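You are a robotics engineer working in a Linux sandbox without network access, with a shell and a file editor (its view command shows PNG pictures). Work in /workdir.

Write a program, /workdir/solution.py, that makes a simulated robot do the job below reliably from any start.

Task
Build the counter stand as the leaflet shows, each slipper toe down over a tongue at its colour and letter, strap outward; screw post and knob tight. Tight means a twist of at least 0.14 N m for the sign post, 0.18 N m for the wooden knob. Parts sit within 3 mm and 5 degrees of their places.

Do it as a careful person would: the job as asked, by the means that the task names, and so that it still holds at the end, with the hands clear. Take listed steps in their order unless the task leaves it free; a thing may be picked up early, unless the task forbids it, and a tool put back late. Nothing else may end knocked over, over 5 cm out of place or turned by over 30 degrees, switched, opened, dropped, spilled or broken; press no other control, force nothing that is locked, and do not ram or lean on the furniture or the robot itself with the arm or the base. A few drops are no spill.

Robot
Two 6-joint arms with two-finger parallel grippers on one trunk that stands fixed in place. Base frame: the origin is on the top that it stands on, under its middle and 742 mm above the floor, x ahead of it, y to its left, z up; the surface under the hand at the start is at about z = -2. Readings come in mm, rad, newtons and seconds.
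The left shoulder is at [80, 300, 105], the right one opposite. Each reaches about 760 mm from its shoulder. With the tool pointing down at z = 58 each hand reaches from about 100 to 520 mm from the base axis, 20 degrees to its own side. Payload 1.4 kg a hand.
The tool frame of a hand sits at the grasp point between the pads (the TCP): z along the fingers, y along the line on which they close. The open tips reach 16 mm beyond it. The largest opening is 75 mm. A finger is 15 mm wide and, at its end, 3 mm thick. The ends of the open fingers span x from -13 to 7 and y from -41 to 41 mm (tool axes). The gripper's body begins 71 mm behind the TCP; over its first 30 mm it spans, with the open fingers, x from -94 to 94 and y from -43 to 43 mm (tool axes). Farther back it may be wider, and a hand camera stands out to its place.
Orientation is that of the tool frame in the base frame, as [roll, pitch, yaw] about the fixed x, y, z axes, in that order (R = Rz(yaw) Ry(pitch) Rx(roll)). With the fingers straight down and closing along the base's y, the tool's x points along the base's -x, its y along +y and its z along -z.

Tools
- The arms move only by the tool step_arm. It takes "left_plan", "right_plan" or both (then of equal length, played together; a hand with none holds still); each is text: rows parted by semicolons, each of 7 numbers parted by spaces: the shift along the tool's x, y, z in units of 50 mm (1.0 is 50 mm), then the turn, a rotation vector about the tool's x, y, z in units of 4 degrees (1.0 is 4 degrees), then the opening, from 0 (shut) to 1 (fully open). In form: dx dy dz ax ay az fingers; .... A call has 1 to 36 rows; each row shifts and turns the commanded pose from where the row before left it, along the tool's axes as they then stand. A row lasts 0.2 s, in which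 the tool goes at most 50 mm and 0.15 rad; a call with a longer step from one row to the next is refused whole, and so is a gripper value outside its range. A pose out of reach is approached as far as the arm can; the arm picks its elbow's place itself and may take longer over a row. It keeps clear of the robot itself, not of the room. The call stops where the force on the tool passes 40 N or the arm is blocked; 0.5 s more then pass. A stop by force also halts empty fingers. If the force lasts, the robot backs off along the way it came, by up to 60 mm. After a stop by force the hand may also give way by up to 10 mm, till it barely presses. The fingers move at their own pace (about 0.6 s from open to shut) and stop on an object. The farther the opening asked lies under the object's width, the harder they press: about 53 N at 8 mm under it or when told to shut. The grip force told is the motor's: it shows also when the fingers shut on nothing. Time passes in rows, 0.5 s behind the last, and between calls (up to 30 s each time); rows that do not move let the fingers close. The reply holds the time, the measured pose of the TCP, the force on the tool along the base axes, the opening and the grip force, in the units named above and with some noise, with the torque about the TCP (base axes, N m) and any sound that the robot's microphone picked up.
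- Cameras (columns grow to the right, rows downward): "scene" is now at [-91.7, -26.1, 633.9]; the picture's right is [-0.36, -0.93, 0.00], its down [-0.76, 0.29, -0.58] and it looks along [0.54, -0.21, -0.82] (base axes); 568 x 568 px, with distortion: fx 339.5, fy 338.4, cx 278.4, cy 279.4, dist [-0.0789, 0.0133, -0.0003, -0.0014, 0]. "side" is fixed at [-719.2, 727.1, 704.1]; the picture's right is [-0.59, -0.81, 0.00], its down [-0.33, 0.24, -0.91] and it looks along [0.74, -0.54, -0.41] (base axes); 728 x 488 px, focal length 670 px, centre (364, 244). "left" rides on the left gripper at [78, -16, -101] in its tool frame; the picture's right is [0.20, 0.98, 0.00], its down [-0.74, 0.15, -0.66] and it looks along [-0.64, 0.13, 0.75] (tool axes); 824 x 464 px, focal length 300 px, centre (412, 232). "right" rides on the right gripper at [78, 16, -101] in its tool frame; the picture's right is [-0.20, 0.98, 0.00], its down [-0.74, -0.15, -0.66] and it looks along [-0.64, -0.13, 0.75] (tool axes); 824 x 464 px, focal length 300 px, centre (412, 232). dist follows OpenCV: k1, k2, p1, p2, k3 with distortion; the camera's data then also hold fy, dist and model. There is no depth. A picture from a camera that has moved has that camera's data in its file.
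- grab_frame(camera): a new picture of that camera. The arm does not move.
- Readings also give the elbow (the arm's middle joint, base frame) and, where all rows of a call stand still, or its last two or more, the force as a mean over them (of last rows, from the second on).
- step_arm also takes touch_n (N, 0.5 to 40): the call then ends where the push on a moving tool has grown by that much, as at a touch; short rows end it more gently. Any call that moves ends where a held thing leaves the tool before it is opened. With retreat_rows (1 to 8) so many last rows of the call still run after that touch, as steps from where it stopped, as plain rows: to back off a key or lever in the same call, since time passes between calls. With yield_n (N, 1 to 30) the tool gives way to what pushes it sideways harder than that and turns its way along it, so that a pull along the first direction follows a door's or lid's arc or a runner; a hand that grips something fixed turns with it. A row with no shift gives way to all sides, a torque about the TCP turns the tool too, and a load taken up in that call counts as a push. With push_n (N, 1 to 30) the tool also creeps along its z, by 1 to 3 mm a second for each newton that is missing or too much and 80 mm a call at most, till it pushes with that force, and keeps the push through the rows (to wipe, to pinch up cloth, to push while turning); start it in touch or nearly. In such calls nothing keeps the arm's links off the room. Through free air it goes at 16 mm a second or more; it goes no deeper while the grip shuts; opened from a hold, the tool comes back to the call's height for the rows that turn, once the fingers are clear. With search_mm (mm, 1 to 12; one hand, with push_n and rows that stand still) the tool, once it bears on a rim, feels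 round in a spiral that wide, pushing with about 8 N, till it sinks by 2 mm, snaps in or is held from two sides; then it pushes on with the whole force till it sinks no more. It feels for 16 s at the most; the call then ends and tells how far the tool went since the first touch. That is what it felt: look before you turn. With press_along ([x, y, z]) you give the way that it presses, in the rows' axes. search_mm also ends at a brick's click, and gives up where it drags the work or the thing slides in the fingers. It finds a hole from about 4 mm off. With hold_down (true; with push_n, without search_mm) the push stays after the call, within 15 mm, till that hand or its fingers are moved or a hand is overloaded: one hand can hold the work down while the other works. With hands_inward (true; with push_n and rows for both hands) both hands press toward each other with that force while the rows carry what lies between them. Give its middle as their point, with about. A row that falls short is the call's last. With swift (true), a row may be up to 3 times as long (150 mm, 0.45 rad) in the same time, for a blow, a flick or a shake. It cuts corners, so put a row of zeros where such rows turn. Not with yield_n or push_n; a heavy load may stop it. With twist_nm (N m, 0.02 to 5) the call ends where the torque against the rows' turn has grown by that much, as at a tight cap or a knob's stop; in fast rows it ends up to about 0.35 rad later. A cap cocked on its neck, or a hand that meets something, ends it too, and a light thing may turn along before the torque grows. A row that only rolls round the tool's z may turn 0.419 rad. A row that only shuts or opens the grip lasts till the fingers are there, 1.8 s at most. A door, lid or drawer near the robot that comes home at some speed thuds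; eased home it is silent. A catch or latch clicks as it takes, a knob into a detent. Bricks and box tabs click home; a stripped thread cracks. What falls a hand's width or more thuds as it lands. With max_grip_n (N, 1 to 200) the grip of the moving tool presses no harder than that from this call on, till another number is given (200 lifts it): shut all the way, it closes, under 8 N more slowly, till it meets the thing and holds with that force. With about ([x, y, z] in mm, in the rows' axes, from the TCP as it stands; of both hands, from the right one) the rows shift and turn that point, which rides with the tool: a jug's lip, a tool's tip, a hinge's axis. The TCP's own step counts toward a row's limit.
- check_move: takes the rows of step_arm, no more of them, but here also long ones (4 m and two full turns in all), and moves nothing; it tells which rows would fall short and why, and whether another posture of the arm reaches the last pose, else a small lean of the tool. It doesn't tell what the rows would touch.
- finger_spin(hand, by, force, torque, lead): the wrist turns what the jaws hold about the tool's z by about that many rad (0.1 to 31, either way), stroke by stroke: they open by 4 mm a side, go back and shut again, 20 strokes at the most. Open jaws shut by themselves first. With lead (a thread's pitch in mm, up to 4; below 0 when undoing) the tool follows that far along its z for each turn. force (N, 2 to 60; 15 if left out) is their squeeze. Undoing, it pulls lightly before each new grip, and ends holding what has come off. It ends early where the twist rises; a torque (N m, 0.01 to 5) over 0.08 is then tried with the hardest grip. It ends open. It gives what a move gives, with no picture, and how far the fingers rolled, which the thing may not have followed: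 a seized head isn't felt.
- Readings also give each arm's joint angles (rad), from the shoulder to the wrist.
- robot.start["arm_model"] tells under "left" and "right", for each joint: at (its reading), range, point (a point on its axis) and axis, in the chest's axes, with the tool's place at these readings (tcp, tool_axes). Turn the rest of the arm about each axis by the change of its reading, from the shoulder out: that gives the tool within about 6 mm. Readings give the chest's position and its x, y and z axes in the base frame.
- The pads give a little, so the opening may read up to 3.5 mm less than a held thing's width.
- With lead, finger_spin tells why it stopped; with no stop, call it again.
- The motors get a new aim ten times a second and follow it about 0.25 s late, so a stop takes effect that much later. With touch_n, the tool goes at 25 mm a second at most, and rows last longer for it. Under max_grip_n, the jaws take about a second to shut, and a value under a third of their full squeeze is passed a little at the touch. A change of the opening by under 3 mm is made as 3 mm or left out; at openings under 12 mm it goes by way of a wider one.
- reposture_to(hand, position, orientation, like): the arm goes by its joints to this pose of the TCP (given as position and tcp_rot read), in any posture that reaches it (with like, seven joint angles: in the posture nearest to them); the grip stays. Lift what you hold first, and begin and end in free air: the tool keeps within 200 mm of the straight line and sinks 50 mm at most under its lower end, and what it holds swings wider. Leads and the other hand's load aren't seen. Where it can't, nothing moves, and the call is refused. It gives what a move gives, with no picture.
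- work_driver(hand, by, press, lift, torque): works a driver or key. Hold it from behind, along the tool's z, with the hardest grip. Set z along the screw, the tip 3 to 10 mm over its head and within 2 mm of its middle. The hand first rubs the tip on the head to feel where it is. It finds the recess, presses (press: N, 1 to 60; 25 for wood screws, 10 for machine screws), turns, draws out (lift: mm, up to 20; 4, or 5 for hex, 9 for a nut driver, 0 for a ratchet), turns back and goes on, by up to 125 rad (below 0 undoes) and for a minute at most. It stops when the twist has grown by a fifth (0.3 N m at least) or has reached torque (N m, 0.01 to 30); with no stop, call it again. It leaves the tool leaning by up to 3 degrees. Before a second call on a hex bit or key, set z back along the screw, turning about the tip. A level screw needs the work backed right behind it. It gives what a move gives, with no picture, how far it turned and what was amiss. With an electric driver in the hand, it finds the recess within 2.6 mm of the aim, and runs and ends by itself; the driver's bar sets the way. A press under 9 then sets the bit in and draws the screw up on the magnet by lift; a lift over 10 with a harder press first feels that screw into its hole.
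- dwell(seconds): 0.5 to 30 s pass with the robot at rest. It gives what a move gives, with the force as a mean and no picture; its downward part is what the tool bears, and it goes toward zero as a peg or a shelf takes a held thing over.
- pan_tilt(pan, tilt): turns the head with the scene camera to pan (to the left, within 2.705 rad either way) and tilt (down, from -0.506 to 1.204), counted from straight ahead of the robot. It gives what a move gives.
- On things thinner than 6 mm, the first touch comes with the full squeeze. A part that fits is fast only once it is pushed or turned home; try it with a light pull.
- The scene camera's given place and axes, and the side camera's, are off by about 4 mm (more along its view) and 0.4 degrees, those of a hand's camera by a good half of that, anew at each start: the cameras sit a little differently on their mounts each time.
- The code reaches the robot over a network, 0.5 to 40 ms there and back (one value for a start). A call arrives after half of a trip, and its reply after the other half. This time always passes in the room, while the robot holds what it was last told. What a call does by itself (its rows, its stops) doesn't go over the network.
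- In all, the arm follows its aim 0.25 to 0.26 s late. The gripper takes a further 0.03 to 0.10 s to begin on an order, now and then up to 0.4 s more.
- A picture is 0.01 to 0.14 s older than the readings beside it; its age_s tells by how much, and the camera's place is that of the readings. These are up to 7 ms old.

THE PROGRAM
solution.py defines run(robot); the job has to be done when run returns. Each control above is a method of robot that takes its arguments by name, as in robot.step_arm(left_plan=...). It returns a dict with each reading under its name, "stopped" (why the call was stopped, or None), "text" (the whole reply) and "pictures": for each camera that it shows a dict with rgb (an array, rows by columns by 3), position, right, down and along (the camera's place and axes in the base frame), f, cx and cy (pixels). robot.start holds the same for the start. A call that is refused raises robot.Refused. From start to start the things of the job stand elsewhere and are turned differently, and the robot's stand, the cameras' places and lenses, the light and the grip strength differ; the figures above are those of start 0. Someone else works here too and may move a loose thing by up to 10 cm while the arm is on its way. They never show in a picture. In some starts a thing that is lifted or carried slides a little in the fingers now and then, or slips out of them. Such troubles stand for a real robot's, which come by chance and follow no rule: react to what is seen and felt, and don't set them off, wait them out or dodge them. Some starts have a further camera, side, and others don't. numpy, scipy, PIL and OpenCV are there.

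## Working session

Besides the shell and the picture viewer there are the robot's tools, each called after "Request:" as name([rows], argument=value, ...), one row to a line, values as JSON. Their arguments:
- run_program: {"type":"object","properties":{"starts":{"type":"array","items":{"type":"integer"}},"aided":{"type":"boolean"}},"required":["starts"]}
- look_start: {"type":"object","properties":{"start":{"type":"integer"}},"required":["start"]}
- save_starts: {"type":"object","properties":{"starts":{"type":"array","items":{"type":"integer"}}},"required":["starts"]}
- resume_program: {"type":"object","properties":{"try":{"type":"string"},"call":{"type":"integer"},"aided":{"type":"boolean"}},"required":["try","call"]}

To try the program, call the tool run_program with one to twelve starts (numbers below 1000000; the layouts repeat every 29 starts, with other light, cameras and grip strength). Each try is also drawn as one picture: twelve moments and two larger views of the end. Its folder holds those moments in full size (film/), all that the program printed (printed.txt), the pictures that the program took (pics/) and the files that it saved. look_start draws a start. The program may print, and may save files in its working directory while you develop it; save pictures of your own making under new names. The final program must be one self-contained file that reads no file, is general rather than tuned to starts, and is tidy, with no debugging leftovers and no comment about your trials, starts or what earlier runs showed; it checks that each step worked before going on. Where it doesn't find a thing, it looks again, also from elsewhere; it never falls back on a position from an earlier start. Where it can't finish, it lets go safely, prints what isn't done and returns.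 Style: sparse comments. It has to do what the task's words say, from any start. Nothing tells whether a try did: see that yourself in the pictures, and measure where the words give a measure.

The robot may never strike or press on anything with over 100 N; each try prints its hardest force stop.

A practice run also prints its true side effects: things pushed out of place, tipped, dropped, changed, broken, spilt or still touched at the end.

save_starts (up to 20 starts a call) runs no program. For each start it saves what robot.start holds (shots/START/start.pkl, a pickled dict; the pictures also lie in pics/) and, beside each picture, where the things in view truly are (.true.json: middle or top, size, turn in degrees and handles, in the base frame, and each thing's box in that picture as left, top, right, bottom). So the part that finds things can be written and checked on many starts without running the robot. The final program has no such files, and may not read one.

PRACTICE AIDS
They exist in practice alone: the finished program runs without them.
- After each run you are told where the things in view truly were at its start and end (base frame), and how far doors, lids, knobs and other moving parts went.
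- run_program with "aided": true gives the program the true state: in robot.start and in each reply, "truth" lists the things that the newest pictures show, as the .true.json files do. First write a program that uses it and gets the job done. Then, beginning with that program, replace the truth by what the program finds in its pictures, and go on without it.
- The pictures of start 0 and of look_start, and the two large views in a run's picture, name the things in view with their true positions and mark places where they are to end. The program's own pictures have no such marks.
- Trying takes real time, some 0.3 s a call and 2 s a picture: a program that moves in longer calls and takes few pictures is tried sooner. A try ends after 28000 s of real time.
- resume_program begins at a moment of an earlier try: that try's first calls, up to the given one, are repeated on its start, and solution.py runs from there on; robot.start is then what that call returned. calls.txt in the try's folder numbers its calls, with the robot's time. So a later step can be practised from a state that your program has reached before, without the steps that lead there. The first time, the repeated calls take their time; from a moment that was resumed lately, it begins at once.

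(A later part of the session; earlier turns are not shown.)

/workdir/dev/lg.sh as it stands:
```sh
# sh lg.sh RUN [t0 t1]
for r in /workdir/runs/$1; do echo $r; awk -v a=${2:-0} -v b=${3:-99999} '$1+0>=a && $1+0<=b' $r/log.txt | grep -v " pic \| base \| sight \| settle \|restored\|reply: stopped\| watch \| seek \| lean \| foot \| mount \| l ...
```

```bash
cd /workdir/dev; cat carry.py
```

```text
# Taking a part, passing it from hand to hand where the grip does not suit its place, and watching it.

STEADY = (0.6, 0.2, 0.6, 0.4, 1.5, 0.4)


class Goal:
    """A pose on the stand, reached straight down from rise above it, with room for a clockwise twist there."""

    def __init__(self, base, T, rise, cost, twist):
        self.base, self.local, self.rise, self.cost, self.twist = base, inv(base()) @ T, rise, cost, twist

    @property
    def T(self):
        return self.base() @ self.local


def offset(thing, T):
    return at(inv(T), thing.place[:3, 3])


def opening(width):
    return min(width + (12 if width < 10 else 16), 75)


def backed(W, way, far):
    """Tool poses drawn back along the fingers (way 0), straight up (1), or between the two."""
    d = way * UP - (1 - way) * W[..., :3, 2]
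    out = W.copy()
    out[..., :3, 3] += far * d / (np.linalg.norm(d, axis=-1, keepdims=True) + 1e-9)
    return out


def price(arm, thing, W, widths, rise, lenient=0):
    """Cost of each tool pose for taking or leaving the thing there, and the best way to back off."""
    best, ways = np.full(len(W), np.inf), np.zeros(len(W))
    for way in (0, 0.5, 1):
        q, room = arm.chain.ik(np.stack([W, backed(W, 1, rise / 2), backed(W, 1, rise), backed(W, way, 36)], 1))
        room, clear = room.min(1) + 0.012 * min(lenient, 2), np.zeros(len(W))
        todo = (room > 0.01) & np.isinf(best) & (way == 0 or thing.name != "post")
        for width in np.unique(widths[todo]):
            i = np.flatnonzero(todo & (widths == width))
            space = arm.space(hand_balls(min(width + 10, 75), 7), [thing.name], True)
            gaps = space.gaps(q[i].reshape(-1, 6), 25).reshape(len(i), 4, 2, -1)
            gaps[:, :, 1, -2 * len(FINGER_BALLS):] = 8 + 8 * (gaps[:, :, 1, -2 * len(FINGER_BALLS):] - 8)
            clear[i] = gaps.min((1, 2, 3)) + lenient
        ok = todo & (clear > 8)
        best[ok], ways[ok] = 0.12 / (room[ok] + 0.03) + 5 / (clear[ok] - 5.5) + 0.3 * way + 2 * np.maximum(q[ok, 0, 1] - 0.7, 0), way
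    return best, ways


class Carrier(Scout):
    HANDOVER = 3.0

    def goal(self, T, rise, cost=0.0, twist=0.0):
        return Goal(self.rig.cal.base, T, rise, cost, twist)

    def place_costs(self, arm, thing, G, widths, goals, lenient=0):
        W = np.concatenate([goal.T @ G for goal in goals])
        rise, widths = np.repeat([goal.rise for goal in goals], len(G))[:, None], np.tile(widths, len(goals))
        cost, ways = price(arm, thing, W, widths, rise, lenient)
        for share, forfeit in ((0.5, np.inf), (1, 3), (1.5, 1), (2, 0.5)) if goals[0].twist else ():
            ok = np.isfinite(cost)
            W = np.concatenate([goal.T @ pose(rz(-goal.twist * share)) @ G for goal in goals])
            cost[ok] += np.where(np.isinf(price(arm, thing, W[ok], widths[ok], 0, lenient)[0]), forfeit, 0)
        return cost.reshape(len(goals), -1) + [[goal.cost] for goal in goals], ways.reshape(len(goals), -1)

    def sharing(self, thing, G, width):
        """Cost of each of the thing's grasps for a second hand, while one holds it by G."""
        if not hasattr(thing, "hands"):
            hands = [np.vstack([hand_balls(opening(w)), PALM_BALLS - [0, 0, 40, 0]]) for w in thing.widths]
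            thing.hands = np.array([at(g, h[:, :3]) for g, h in zip(thing.grasps, hands)]), hands[0][:, 3]
        first = hand_balls(opening(width))
        facing = thing.grasps[:, :3, 2] @ G[:3, 2]
        cost, i = np.full(len(facing), np.inf), np.flatnonzero((facing < 0.5) & (thing.costs < MAKESHIFT))
        clear = ball_gaps(thing.hands[0][i], thing.hands[1], at(G, first[:, :3]), first[:, 3]).min((1, 2), initial=40)
        cost[i] = np.where(clear > 9, 8 / np.maximum(clear - 5, 1) + np.maximum(facing[i], 0) * 3, np.inf)
        return cost + self.HANDOVER

    def values(self, thing, goals, depth):
        """For each arm and grasp, the cost of getting the thing to a goal with at most depth handovers."""
        some, like = thing.kinds
        values = [self.place_costs(arm, thing, thing.grasps[some], thing.widths[some], goals)[0].min(0)[like] + thing.costs
                  for arm in self.rig.arms]
        if depth and not hasattr(type(thing), "pairs"):
            type(thing).pairs = np.array([self.sharing(thing, G, w) for G, w in zip(thing.grasps, thing.widths)])
        for _ in range(depth):
            values = [np.minimum(values[k], (thing.pairs + values[1 - k]).min(1) + thing.costs) for k in (0, 1)]
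        return values

    def bring(self, thing, goals):
        """Get the thing into a hand that can set it at one of the goals; gives that goal and the way to back off."""
        for _ in range(12):
            if not thing.hand:
                self.take(thing, goals)
                continue
            cost, ways = self.place_costs(thing.hand, thing, inv(thing.grip)[None], np.array([thing.width]), goals)
            k = int(cost.argmin())
            note("bring", thing.name, thing.hand.name, cost.min())
            if cost.min() < 6 or not self.hand_over(thing, goals, cost.min()):
                if np.isfinite(cost.min()):
                    return goals[k], ways[k, 0]
                self.put_down(thing, goals)
        raise Trouble("no way to bring the %s to its place" % thing.name)

    def holds(self, thing):
        """The tool's poses for the thing's grasps; on a fallen thing they are shallower where the table is in the way."""
        W = thing.T @ thing.grasps
        if thing.fallen:
            W = np.array([above(T, width, self.level(thing, T[:3, 3]), UP, 8) for T, width in zip(W, thing.widths)])
        return W

    def pick_costs(self, thing, goals):
        """Cost of the whole way to a goal for each arm and first grasp, and the ways to approach."""
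        W = self.holds(thing)
        costs, ways = zip(*(price(arm, thing, W, thing.widths, thing.lift, thing.cramped) for arm in self.rig.arms))
        for depth in (0, 2):
            total = np.array(costs) + np.minimum(self.values(thing, goals, depth), MAKESHIFT + thing.costs) + thing.misses
            if total.min() < 7:
                break
        return total, np.array(ways)

    def take(self, thing, goals):
        rig, rack = self.rig, self.rig.things["rack"]
        holder = rack if thing in rack.seats else thing
        self.glance(holder)
        self.make_sure(holder)
        total, ways = self.pick_costs(thing, goals)
        k, g = np.unravel_index(total.argmin(), total.shape)
        if thing.pad and holder is thing and total[k, g] > MAKESHIFT and thing.drags < 3 + thing.cramped and self.drag(thing, goals):
            return
        if np.isinf(total[k, g]):
            if thing.cramped < 6:
                thing.cramped += 2
                return
            holder.rough = True
            raise Trouble("neither hand can take the %s" % thing.name)
        arm, G, width, way = rig.arms[k], thing.grasps[g], thing.widths[g], ways[k, g]
        note("TAKE", thing.name, arm.name, "grasp", g, G[:3, 3], G[:3, 2], width, "cost", total[k, g], way)
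        arm.opening = opening(width)
        arm.gap = max(arm.gap, arm.opening)
        planned = self.holds(thing)[g]
        thing.misses[k] += 0.7 * (np.abs(thing.grasps - G).max((1, 2)) < 0.4)
        try:
            self.approach(arm, planned, way)
        except Blocked:
            return self.get_clear(arm)
        if self.glance(holder):
            thing.misses = 0 * thing.misses
            return
        view = arm.look()
        rig.sight_base(view)
        rig.loosen(thing, [4, 4, 1.5, 2, 2, 5] if thing.fallen else thing.spread, thing.level_axes(thing.T))
        fit = rig.sight(thing, view, 0.7)
        if not fit.ok and fit.shown > 30:
            holder.rough = True
            return
        W = self.holds(thing)[g]
        if apart(W, planned)[0] > 12 or np.isinf(price(arm, thing, W[None], np.array([width]), thing.lift, thing.cramped + 2)[0][0]):
            return
        flat = np.ptp(at(thing.T, thing.points)[:, 2]) < 6
        squaring, width = thing.gripped(G, width)
        if self.close_on(arm, shifted(W, -3 * flat * UP), way, width, thing):
            rack.fill({tongue: seat for tongue, seat in rack.seats.items() if tongue is not thing})
            if thing.soft:
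                arm.grip(9, 5)
            self.attach(thing, arm, width, thing.T @ squaring)
            thing.source, thing.misses, thing.cramped = thing.T, 0 * thing.misses, 0
            arm.line(shifted(arm.T, thing.lift * thing.rising()), 9)
            if total[k, g] > MAKESHIFT:
                self.put_down(thing, goals)

    def approach(self, arm, W, way):
        poses = np.array([backed(W, way, far) for far in (60, 48, 36, 18, 0)])
        q, room = arm.chain.ik(poses)
        self.give_way(arm, q, 50)
        self.travel(arm, q[np.argmax(np.where(room > 0, arm.space().clearance(q, 14), -99)[:3])], q[3:])

    def travel(self, arm, q, onward=()):
        self.give_way(arm, q, 25)
        if not arm.space().path(arm.q, q, 20, 25):
            self.give_way(arm, q, np.inf)
        arm.goto(q, onward)

    def get_clear(self, arm):
        for _ in range(2):
            if arm.space().clearance(arm.q)[0] < 4:
                if not arm.held:
                    arm.jaws(max(arm.opening, arm.gap + 10))
                self.withdraw(arm, int(bool(arm.held)))

    def close_on(self, arm, W, way, width, thing):
        start, wide = arm.T, arm.opening
        stop = arm.trace([backed(W, way, 30), backed(W, way, 1.5)], 10)
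        miss = at(inv(W), arm.T[:3, 3])
        if not stop and (abs(miss[1]) > 1 or np.linalg.norm(miss) > 2):
            stop = arm.line(W, 2)
        if not stop:
            arm.grip(thing.squeeze, 2 if thing.squeeze > 20 else 9)
        note("closed", arm.gap, width, arm.squeeze, miss, untwist(inv(W) @ arm.T) * [1, 1, 1, 57, 57, 57])
        if not stop and max(width - thing.give, 0.3 * width) < arm.gap < width + 5:
            return True
        arm.jaws(wide)
        arm.line(start)
        return False

    def attach(self, thing, arm, width, T):
        thing.hand, thing.width, thing.grip, arm.held = arm, width, inv(arm.T) @ T, thing
        thing.squash(inv(thing.grip), min(arm.gap / width, 1))

    def check_held(self, thing, spread=(2, 1, 2, 1.5, 3, 1.5), beside=None):
        rig = self.rig
        thing.squash(inv(thing.grip), min(thing.hand.gap / thing.width, 1))
        views = [thing.hand.look(), thing.hand.other.look()]
        for view in views:
            rig.sight_base(view)
            if beside:
                rig.sight(beside, view)
        rig.loosen(thing, spread)
        fits = {view: rig.sight(thing, view) for view in views}
        seen = any(fit.ok for fit in fits.values())
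        if thing.hand.gap < 0.3 * thing.width and not seen:
            thing.hand.lose()
        views = [view for view in views if fits[view].ok or not self.blends(view, thing)]
        if (seen or len(views) < 2) and all(fits[view].ok or fits[view].shown < 30 for view in views):
            return
        self.seek_in_hand(thing, views)
        rig.loosen(thing, (5, 1, 5, 2, 6, 2))
        if not any([rig.sight(thing, view).ok for view in views[::-1]]):
            raise Trouble("the %s is not in the hand as expected" % thing.name)

    def blends(self, view, thing):
        """Whether something of the thing's own colour lies behind it; that line of sight is avoided from then on."""
        C, (own, near) = at(inv(view.T) @ thing.place, thing.points), np.zeros((2, view.h, view.w), np.uint8)
        view.hide(C, 1, own)
        view.hide(C, int(20 * view.f[0] / max(C[:, 2].mean(), 60)), near)
        evidence = self.evidence(view, thing)[near > 0]
        if (evidence > 0).sum() <= 0.8 * own.sum() + 0.2 * np.count_nonzero(evidence):
            return False
        self.rig.backdrops.append((thing.colour, unit(at(thing.place, thing.middle) - view.T[:3, 3])))
        note("BLENDS", view.arm.name, *self.rig.backdrops[-1])
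        return True

    def seek_in_hand(self, thing, views):
        """Find how far the thing has swung and slid between the pads."""
        clues, tool = [(view, self.evidence(view, thing)) for view in views], thing.hand.T

        def slid(x):
            return pose(ry(x[2] * DEG), [x[0], 0, x[1]]) @ thing.grip

        def value(x):
            return sum(agreement(view, thing, tool @ slid(x), evidence)[0] for view, evidence in clues) - np.abs(x).sum() / 1500

        x = max(product((-10, 0, 10), (-10, 0, 10), range(-90, 91, 5)), key=value)
        for step in (4, 2):
            x = max((np.add(x, d) for d in product((-step, 0, step), repeat=3)), key=value)
        note("SLID", thing.name, x, value(x), value((0, 0, 0)))
        thing.grip = slid(x)

    def release(self, thing, way, gap=None):
        arm = thing.hand
        arm.let_go()
        arm.jaws(gap or min(thing.width + 10, 75))
        self.withdraw(arm, way)

    def withdraw(self, arm, way):
        start, shares = arm.T, (0.3, 0.6, 1, 1, 1)
        anywhere = [shifted(start, 45 * unit(d)) for d in self.rig.rng.normal(size=(120, 3))]
        for poses in ([backed(start, way, far) for far in (36, 48, 60)], anywhere):
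            q, room = arm.chain.ik(np.array([[blend(start, T, s) for s in shares] for T in poses]))
            clear = arm.space().clearance(q.reshape(-1, 6), 12).reshape(room.shape).sum(1)
            if room.min(1).max() > -0.02:
                return arm.line(poses[np.argmax(np.where(room.min(1) > -0.02, clear, -np.inf))], 12)

    def put_down(self, thing, goals=None):
        """Lay what a hand holds on a free spot from which it can be brought to the goals; the knob may go on the rack."""
        rig, arm, rack, n = self.rig, thing.hand, self.rig.things["rack"], 8000 if thing.swings else 3000
        rests = rig.rng.integers(int(isinstance(thing, Post)), len(thing.rests), n)
        T = np.tile(np.eye(4), (n, 1, 1))
        T[:, :3, :3] = spin(2, rig.rng.uniform(0, 2 * np.pi, n))
        T[:, :3, 3] = rig.rng.uniform([140, -560, rig.floor + 1], [520, 560, rig.floor + 1], (n, 3))
        raised = (np.arange(n) < 600) & (rests == 0) & isinstance(thing, Knob) & (not rack.seats)
        T[raised, :3, 3] = at(rack.T, np.outer(rig.rng.integers(-2, 3, raised.sum()), [0, 40, 0]) + 23 * UP)
        T = T @ np.array([pose(p=at(rest, thing.middle) * [-1, -1, 0]) @ rest for rest in thing.rests])[rests]
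        T[:, :3, :3] = T[:, :3, :3] @ spin(2, rig.rng.uniform(0, 2 * np.pi, n) * bool(thing.swings))
        room = np.where(raised, 11, self.room(thing, T))
        cost, ways = price(arm, thing, T @ inv(thing.grip), np.full(n, thing.width), 30, 2)
        cost += np.where(room > 10, 40 / np.maximum(room, 1), np.inf) + 4 * (rests > 0)
        order, kinds = np.argsort(cost + rig.rng.uniform(0, 2, n))[:np.isfinite(cost).sum()], rests - raised
        spots = np.array([k for kind in np.unique(kinds) for k in order[kinds[order] == kind][:30]], int)
        if not len(spots):
            raise Trouble("no room to put the %s down" % thing.name)
        values = self.values(thing, goals, 2) if goals else ()
        for k in spots if goals else ():
            cost[k] += self.prospect(thing, T[k], values)
        k = spots[cost[spots].argmin()]
        note("PUT DOWN", thing.name, T[k, :3, 3], rests[k], cost[k])
        self.travel(arm, arm.chain.ik(shifted(T[k], 30 * UP) @ inv(thing.grip))[0])
        arm.line(shifted(T[k], -2 * UP) @ inv(thing.grip), 5)
        self.release(thing, ways[k])
        thing.T[2, 3] = T[k, 2, 3] - 1
        thing.rough, thing.fallen = not raised[k], rests[k] > 0 or isinstance(thing, Tongue)

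    def drag(self, thing, goals):
        """Draw a flat thing that no hand can take to a better spot with the tips of the shut fingers; it trails behind them."""
        rig, n, best = self.rig, 3000, (np.inf,)
        ways = rig.rng.uniform(-120, 120, (n, 3)) * [1, 1, 0]
        top = at(thing.T, thing.pad) + 100 * UP
        top[2] -= min(ray_entry(solid, top, -UP[None], 0)[0] for solid in thing.solids(thing.T))
        askew = wrap(heading(top - at(thing.T, thing.middle)) - np.arctan2(ways[:, 1], ways[:, 0]))
        T = np.tile(np.eye(4), (3, n, 1, 1))
        for S, share in zip(T, (0.4, 0.7, 1)):
            S[:, :3, :3] = spin(2, 2 * np.arctan(np.tan(askew / 2) * np.exp(-share * np.linalg.norm(ways, axis=1) / 130)) - askew)
            S[:, :3, 3] = top + share * ways
        T = T @ shifted(thing.T, -top)
        room, values, hand = self.room(thing, T).min(0), self.values(thing, goals, 2), hand_balls(0)
        W = np.tile(np.eye(4), (5, n, 1, 1))
        W[..., :3, :3] = R = Rot.from_euler("ZYZ", rig.rng.uniform([0, 115, 0], [360, 180, 360], (n, 3)) * DEG).as_matrix()
        tip = hand[(R[:, 2] @ hand[:, :3].T - hand[:, 3]).argmin(1)]
        for S, (share, rise) in zip(W, ((0, 30), (0, 0), (0.5, 0), (1, 0), (1, 30))):
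            S[:, :3, 3] = top + share * ways + (rise + tip[:, 3:]) * UP - np.einsum("nij,nj->ni", R, tip[:, :3])
        for arm in (arm for arm in rig.arms if not arm.held):
            (q, reach), space = arm.chain.ik(W), arm.space(hand_balls(0, 12), [thing.name], True)
            for k in np.flatnonzero((reach.min(0) > 0.05) & (tip[:, 2] > 5) & (room > min(15, self.room(thing, thing.T))))[:150]:
                clear = space.clearance(q[:, k], 30).min()
                if clear > 10:
                    cost = self.prospect(thing, T[2, k], values) + 40 / (clear - 5) + 60 / (max(room[k], 0) + 5) + abs(np.linalg.norm(ways[k]) - 80) / 15
                    best = min(best, (cost + np.linalg.norm(T[2, k, :3, 3] - arm.chain.foot) / 50, k, arm))
        if np.isinf(best[0]):
            return False
        _, k, arm = best
        note("DRAG", thing.name, arm.name, best[0], ways[k], W[0, k, :3, 2], thing.T[:3, 3], T[2, k, :3, 3], heading(thing.T[:3, 1]), heading(T[2, k, :3, 1]))
        arm.grip(20)
        self.approach(arm, W[1, k], 1)
        arm.trace([W[0, k], W[1, k]], 8)
        arm.trace([W[1, k], W[3, k], W[3, k], W[4, k]], 6, np.outer([3, 3, 0, 0], -UP) + np.outer([0, 2.5, 0, 0], unit(ways[k])))
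        thing.T, thing.rough, thing.fallen, thing.drags = T[2, k], True, True, thing.drags + 1
        return True

    def room(self, thing, T):
        """How far the thing at these poses is from all others, and from the end of what is known to be table."""
        P = thing.cloud[:, :3] @ np.swapaxes(T[..., :3, :3], -1, -2) + T[..., None, :3, 3]
        solids = self.rig.arms[0].space(ignore=[thing.name]).solids
        inside = 30 - (P[..., :2] @ self.rig.table[:, :2].T + self.rig.table[:, 2]).max((-1, -2))
        return np.min([inside] + [(solid_distance(s, P) - thing.cloud[:, 3]).min(-1) for s in solids], 0)

    def prospect(self, thing, T, values):
        """Cost of taking the thing from T once the stand is full."""
        self.rig.fixed["slippers"] = [drum(self.rig.cal.base(), 114, 0, 166)]
        costs = [(price(arm, thing, T @ thing.grasps, thing.widths, thing.lift)[0] + v).min() for arm, v in zip(self.rig.arms, values)]
        del self.rig.fixed["slippers"]
        return min(50, *costs)

    def meetings(self, thing, G):
        """Postures in which the hand that has the thing offers it so that the other can take it by G, best first."""
        giver, taker, rng, n = thing.hand, thing.hand.other, self.rig.rng, 12000
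        T = np.tile(np.eye(4), (n, 1, 1))
        T[:, :3, :3] = Rot.random(n, rng).as_matrix()
        T[:, :3, 3] = rng.uniform([170, -130, 110], [480, 130, 380], (n, 3)) - T[:, :3, :3] @ thing.middle
        back = pose(p=[0, 0, -55])
        (qa, ra), (qb, rb) = (arm.chain.ik(np.stack([T @ g, T @ g @ back], 1)) for arm, g in ((giver, inv(thing.grip)), (taker, G)))
        room = np.minimum(ra.min(1), rb.min(1))
        cost = 0.25 / np.maximum(room, 0.01) + travel(qa[:, 0], giver.q) / 900 + T[:, 2, 3] / 300
        found = []
        spaces = [giver.space(alone=True), taker.space(hand_balls(75), alone=True)]
        for i in [i for i in np.argsort(cost)[:120] if room[i] > 0.08]:
            if min(space.clearance(q[i], 31).min() for space, q in zip(spaces, (qa, qb))) > 30:
                both = [arm_balls(arm.chain, q[i, 0], PALM_BALLS[:2]) for arm, q in ((giver, qa), (taker, qb))]
                if ball_gaps(both[0][0], wary(both[0][1]), both[1][0], wary(both[1][1])).min() > 25:
                    found.append((cost[i], qa[i, 0]))
                    break
        return found

    def hand_over(self, thing, goals, limit):
        rig, giver, taker = self.rig, thing.hand, thing.hand.other
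        total = self.sharing(thing, inv(thing.grip), thing.width) + self.values(thing, goals, 1)[rig.arms.index(taker)]
        best = (limit + 1, None, None)
        for g in np.argsort(total)[:40]:
            if total[g] + 1.5 < best[0]:
                best = min([best] + [(total[g] + cost, g, q) for cost, q in self.meetings(thing, thing.grasps[g])], key=lambda b: b[0])
        _, g, q = best
        if g is None:
            return False
        G, width = thing.grasps[g], thing.widths[g]
        note("PASS", thing.name, "to", taker.name, g, G[:3, 3], G[:3, 2], width, total[g], best[0])
        self.give_way(giver, q, 40)
        self.travel(giver, q)
        taker.opening = opening(width + 4)
        taker.gap = max(taker.gap, taker.opening)
        taker.goto(taker.chain.ik(backed(thing.place @ G, 0, 55))[0])
        self.check_held(thing)
        T = thing.place
        if np.isinf(self.sharing(thing, inv(thing.grip), thing.width - 8)[g]) or taker.chain.ik(T @ G)[1] < 0:
            return True
        if thing.soft:
            giver.grip(thing.squeeze)
        if self.close_on(taker, T @ G, 0, width, thing):
            giver.held = None
            if thing.soft:
                for arm, force in ((taker, 14), (giver, 3), (giver, 1)):
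                    arm.grip(force)
                giver.jaws(thing.width + 2)
            giver.jaws(opening(thing.width))
            if thing.soft:
                taker.grip(8)
            self.attach(thing, taker, width, T)
            giver.line(backed(giver.T, 0, 55), 14)
            self.check_held(thing)
        return True

    def watch(self, arm, points, names, postures):
        """Bring the idle hand's camera to where it sees the points from another side than the working hand's does."""
        rig, watcher, middle = self.rig, arm.other, np.mean(points, 0)
        own, (P, r) = unit(middle - arm.camera()[:3, 3]), arm.balls(np.array(postures))
        avoid = P, r + 25
        q, C = (a[:900] for a in watcher.viewpoints(points, 140, 480, 0, 70, count=20000))
        room = watcher.space()
        room.other = avoid
        q, C = np.vstack([watcher.q, q]), np.vstack([[watcher.camera()], C])
        free = np.concatenate([room.clearance(some, 27) > 26 for some in np.array_split(q, len(q) // 60 + 1)])
        stay, free[0] = free[0] and watcher.frames(points), True
        q, eyes = q[free], C[free, :3, 3]
        far = np.linalg.norm(middle - eyes, axis=1)
        rays = (middle - eyes) / far[:, None]
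        cost = far / 150 + 2.5 * (rays @ own) ** 2 + travel(q, watcher.q) / 1500
        cost += 3 * np.maximum(0.4 - np.abs(rays @ arm.T[:3, 1]), 0)
        cost += sum(3 * ramp(rays @ ray, 0.7, 0.95) for colour, ray in rig.backdrops if colour == arm.held.colour)
        cost[0] += -0.8 if stay else 99
        body = arm_balls(arm.chain, arm.q, hand_balls(arm.gap))
        order = np.argsort(cost)[:150]
        q, cost = q[order], cost[order] + [5 * (1 - rig.visible(eye, points, body, names).mean()) for eye in eyes[order]]
        note("watch", len(free), free.sum(), cost.min())
        if not (stay and order[cost.argmin()] == 0) and not watcher.take_best(q[order != 0], cost[order != 0], 24):
            watcher.park(postures)
```

```bash
cd /workdir/dev; sh lg.sh 043_start107 1950 2400 | cut -c1-220 | head -80
```

```text
/workdir/runs/043_start107
1957.2 left stopped in row 4 the torque grew by the amount asked
1957.2 stroke 5.88 0.21 stopped in row 4  4.16 29.20 [0.03 -0.01 -0.23] [-0.8 9.7 -5.4]
1957.2 JOG 9 0 13 7 -7 12 [279.0 -208.0] -16
1963.8 left stopped in row 6 the torque grew by the amount asked
1963.8 stroke 6.04 0.32 stopped in row 6  2.80 29.20 [0.17 -0.10 0.06] [-1.1 4.6 -2.5]
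1963.8 JOG 9 0 13 7 -7 12 [279.0 -208.0] -16
1969.0 left stopped in row 4 the torque grew by the amount asked
1969.0 stroke 6.04 0.32 stopped in row 4  0.32 29.20 [0.00 -0.13 -0.07] [-0.6 5.2 -4.5]
1969.0 JOG 9 0 13 7 -7 12 [279.0 -208.0] -16
1973.9 left stopped in row 4 the torque grew by the amount asked
1973.9 stroke 6.04 0.23 stopped in row 4  0.18 29.20 [-0.01 -0.11 -0.04] [-0.1 7.1 -5.0]
1973.9 JOG 9 0 13 8 -7 12 [279.0 -208.0] -16
1978.8 MOUNTED knob [0.94 0.90 0.84 -0.00 0.01 -0.01]
1978.8 MOUNTED sign [-0.42 0.84 0.62 -0.06 0.23 0.13]
1980.2 TRUE wooden knob 0 [0.0 0.0 255.0] yaw 12.00 tilt 0
1980.2 CHECKPOINT 1081 setting the slippers straight cpu 119
1993.0 DESYNC right [20.8 4.0 15.1 -5.0 9.4 -3.2] 4.29 0.01
2023.0 NUDGE 0 right 4.52 [0.58 0.51 -0.64] [-3.0 -9.7 -1.1]
2047.3 RETAKE left 54.00 14.74
2047.3 MOUNTED teal slipper 2 [0.3 0.9 -0.5 -1.0 -1.1 0.4]
2055.1 closed 53.70 54.00 7.10 [3.7 -1.7 -1.7] [0.79 0.40 -0.31 -0.32 -0.04 -0.07]
2064.5 MOUNTED teal slipper 2 [-2.4 0.4 1.5 -2.0 -0.9 -0.1]
2070.7 CHECKPOINT 1131 
2070.7 TROUBLE no clear way for the right arm
2093.8 DESYNC left [-3.7 14.3 -20.5 6.1 -3.7 -3.8] 4.88 0.01
2098.8 NUDGE 0 right 3.97 [0.37 0.62 -0.69] [-2.3 -7.4 -0.8]
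2127.0 CHECKPOINT 1159 
2127.0 TROUBLE no clear way for the right arm
2166.9 NUDGE 0 right 3.87 [0.48 0.56 -0.68] [-2.0 -7.1 -0.7]
2186.5 CHECKPOINT 1187 
2186.5 TROUBLE no clear way for the right arm
2240.7 NUDGE 0 right 4.53 [0.44 0.23 -0.87] [-2.4 -8.1 -0.9]
2265.6 CHECKPOINT 1222 
2265.6 TROUBLE no clear way for the right arm
2299.0 DESYNC right [2.9 -26.3 39.5 -12.5 11.8 4.0] 4.60 0.01
2313.9 NUDGE 0 right 3.31 [0.46 0.41 -0.79] [-1.7 -6.2 -0.7]
2330.3 CHECKPOINT 1254 
2330.3 TROUBLE no clear way for the right arm
2361.3 CHECKPOINT 1274 
2361.3 TROUBLE no clear way for the right arm
2367.8 END
2368.8 TRUE small orange right-foot slipper 4 [93.9 6.6 78.0] yaw -1.00 tilt 97
2368.8 TRUE small orange left-foot slipper 5 [93.6 11.7 76.0] yaw -8.00 tilt 95
2368.8 TRUE small purple right-foot slipper 0 [94.4 -6.2 78.0] yaw 3.00 tilt 97
2368.8 TRUE small purple left-foot slipper 1 [95.5 -0.5 79.0] yaw -2.00 tilt 98
2368.8 TRUE small teal right-foot slipper 2 [95.3 2.0 79.0] yaw 0.00 tilt 97
2368.8 TRUE small teal left-foot slipper 3 [94.1 9.3 77.0] yaw -2.00 tilt 98
2368.8 TRUE wooden tongue 1 [84.9 0.1 40.0] yaw 0.00 tilt 3
2368.8 TRUE wooden tongue 5 [84.2 2.7 41.0] yaw 0.00 tilt 5
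2368.8 TRUE wooden tongue 0 [84.5 -0.7 40.0] yaw 0.00 tilt 3
2368.8 TRUE wooden tongue 2 [85.4 -0.7 40.0] yaw 0.00 tilt 3
2368.8 TRUE wooden tongue 4 [84.2 -0.7 40.0] yaw 0.00 tilt 3
2368.8 TRUE wooden tongue 3 [84.9 1.5 40.0] yaw 0.00 tilt 4
2368.8 TRUE stand sign 2 [-0.3 1.0 216.0] yaw 0.00 tilt 0
2368.8 TRUE sign post 0 [0.0 0.0 126.0] yaw 8.00 tilt 0
2368.8 TRUE wooden knob 0 [0.0 0.0 255.0] yaw 12.00 tilt 0
```

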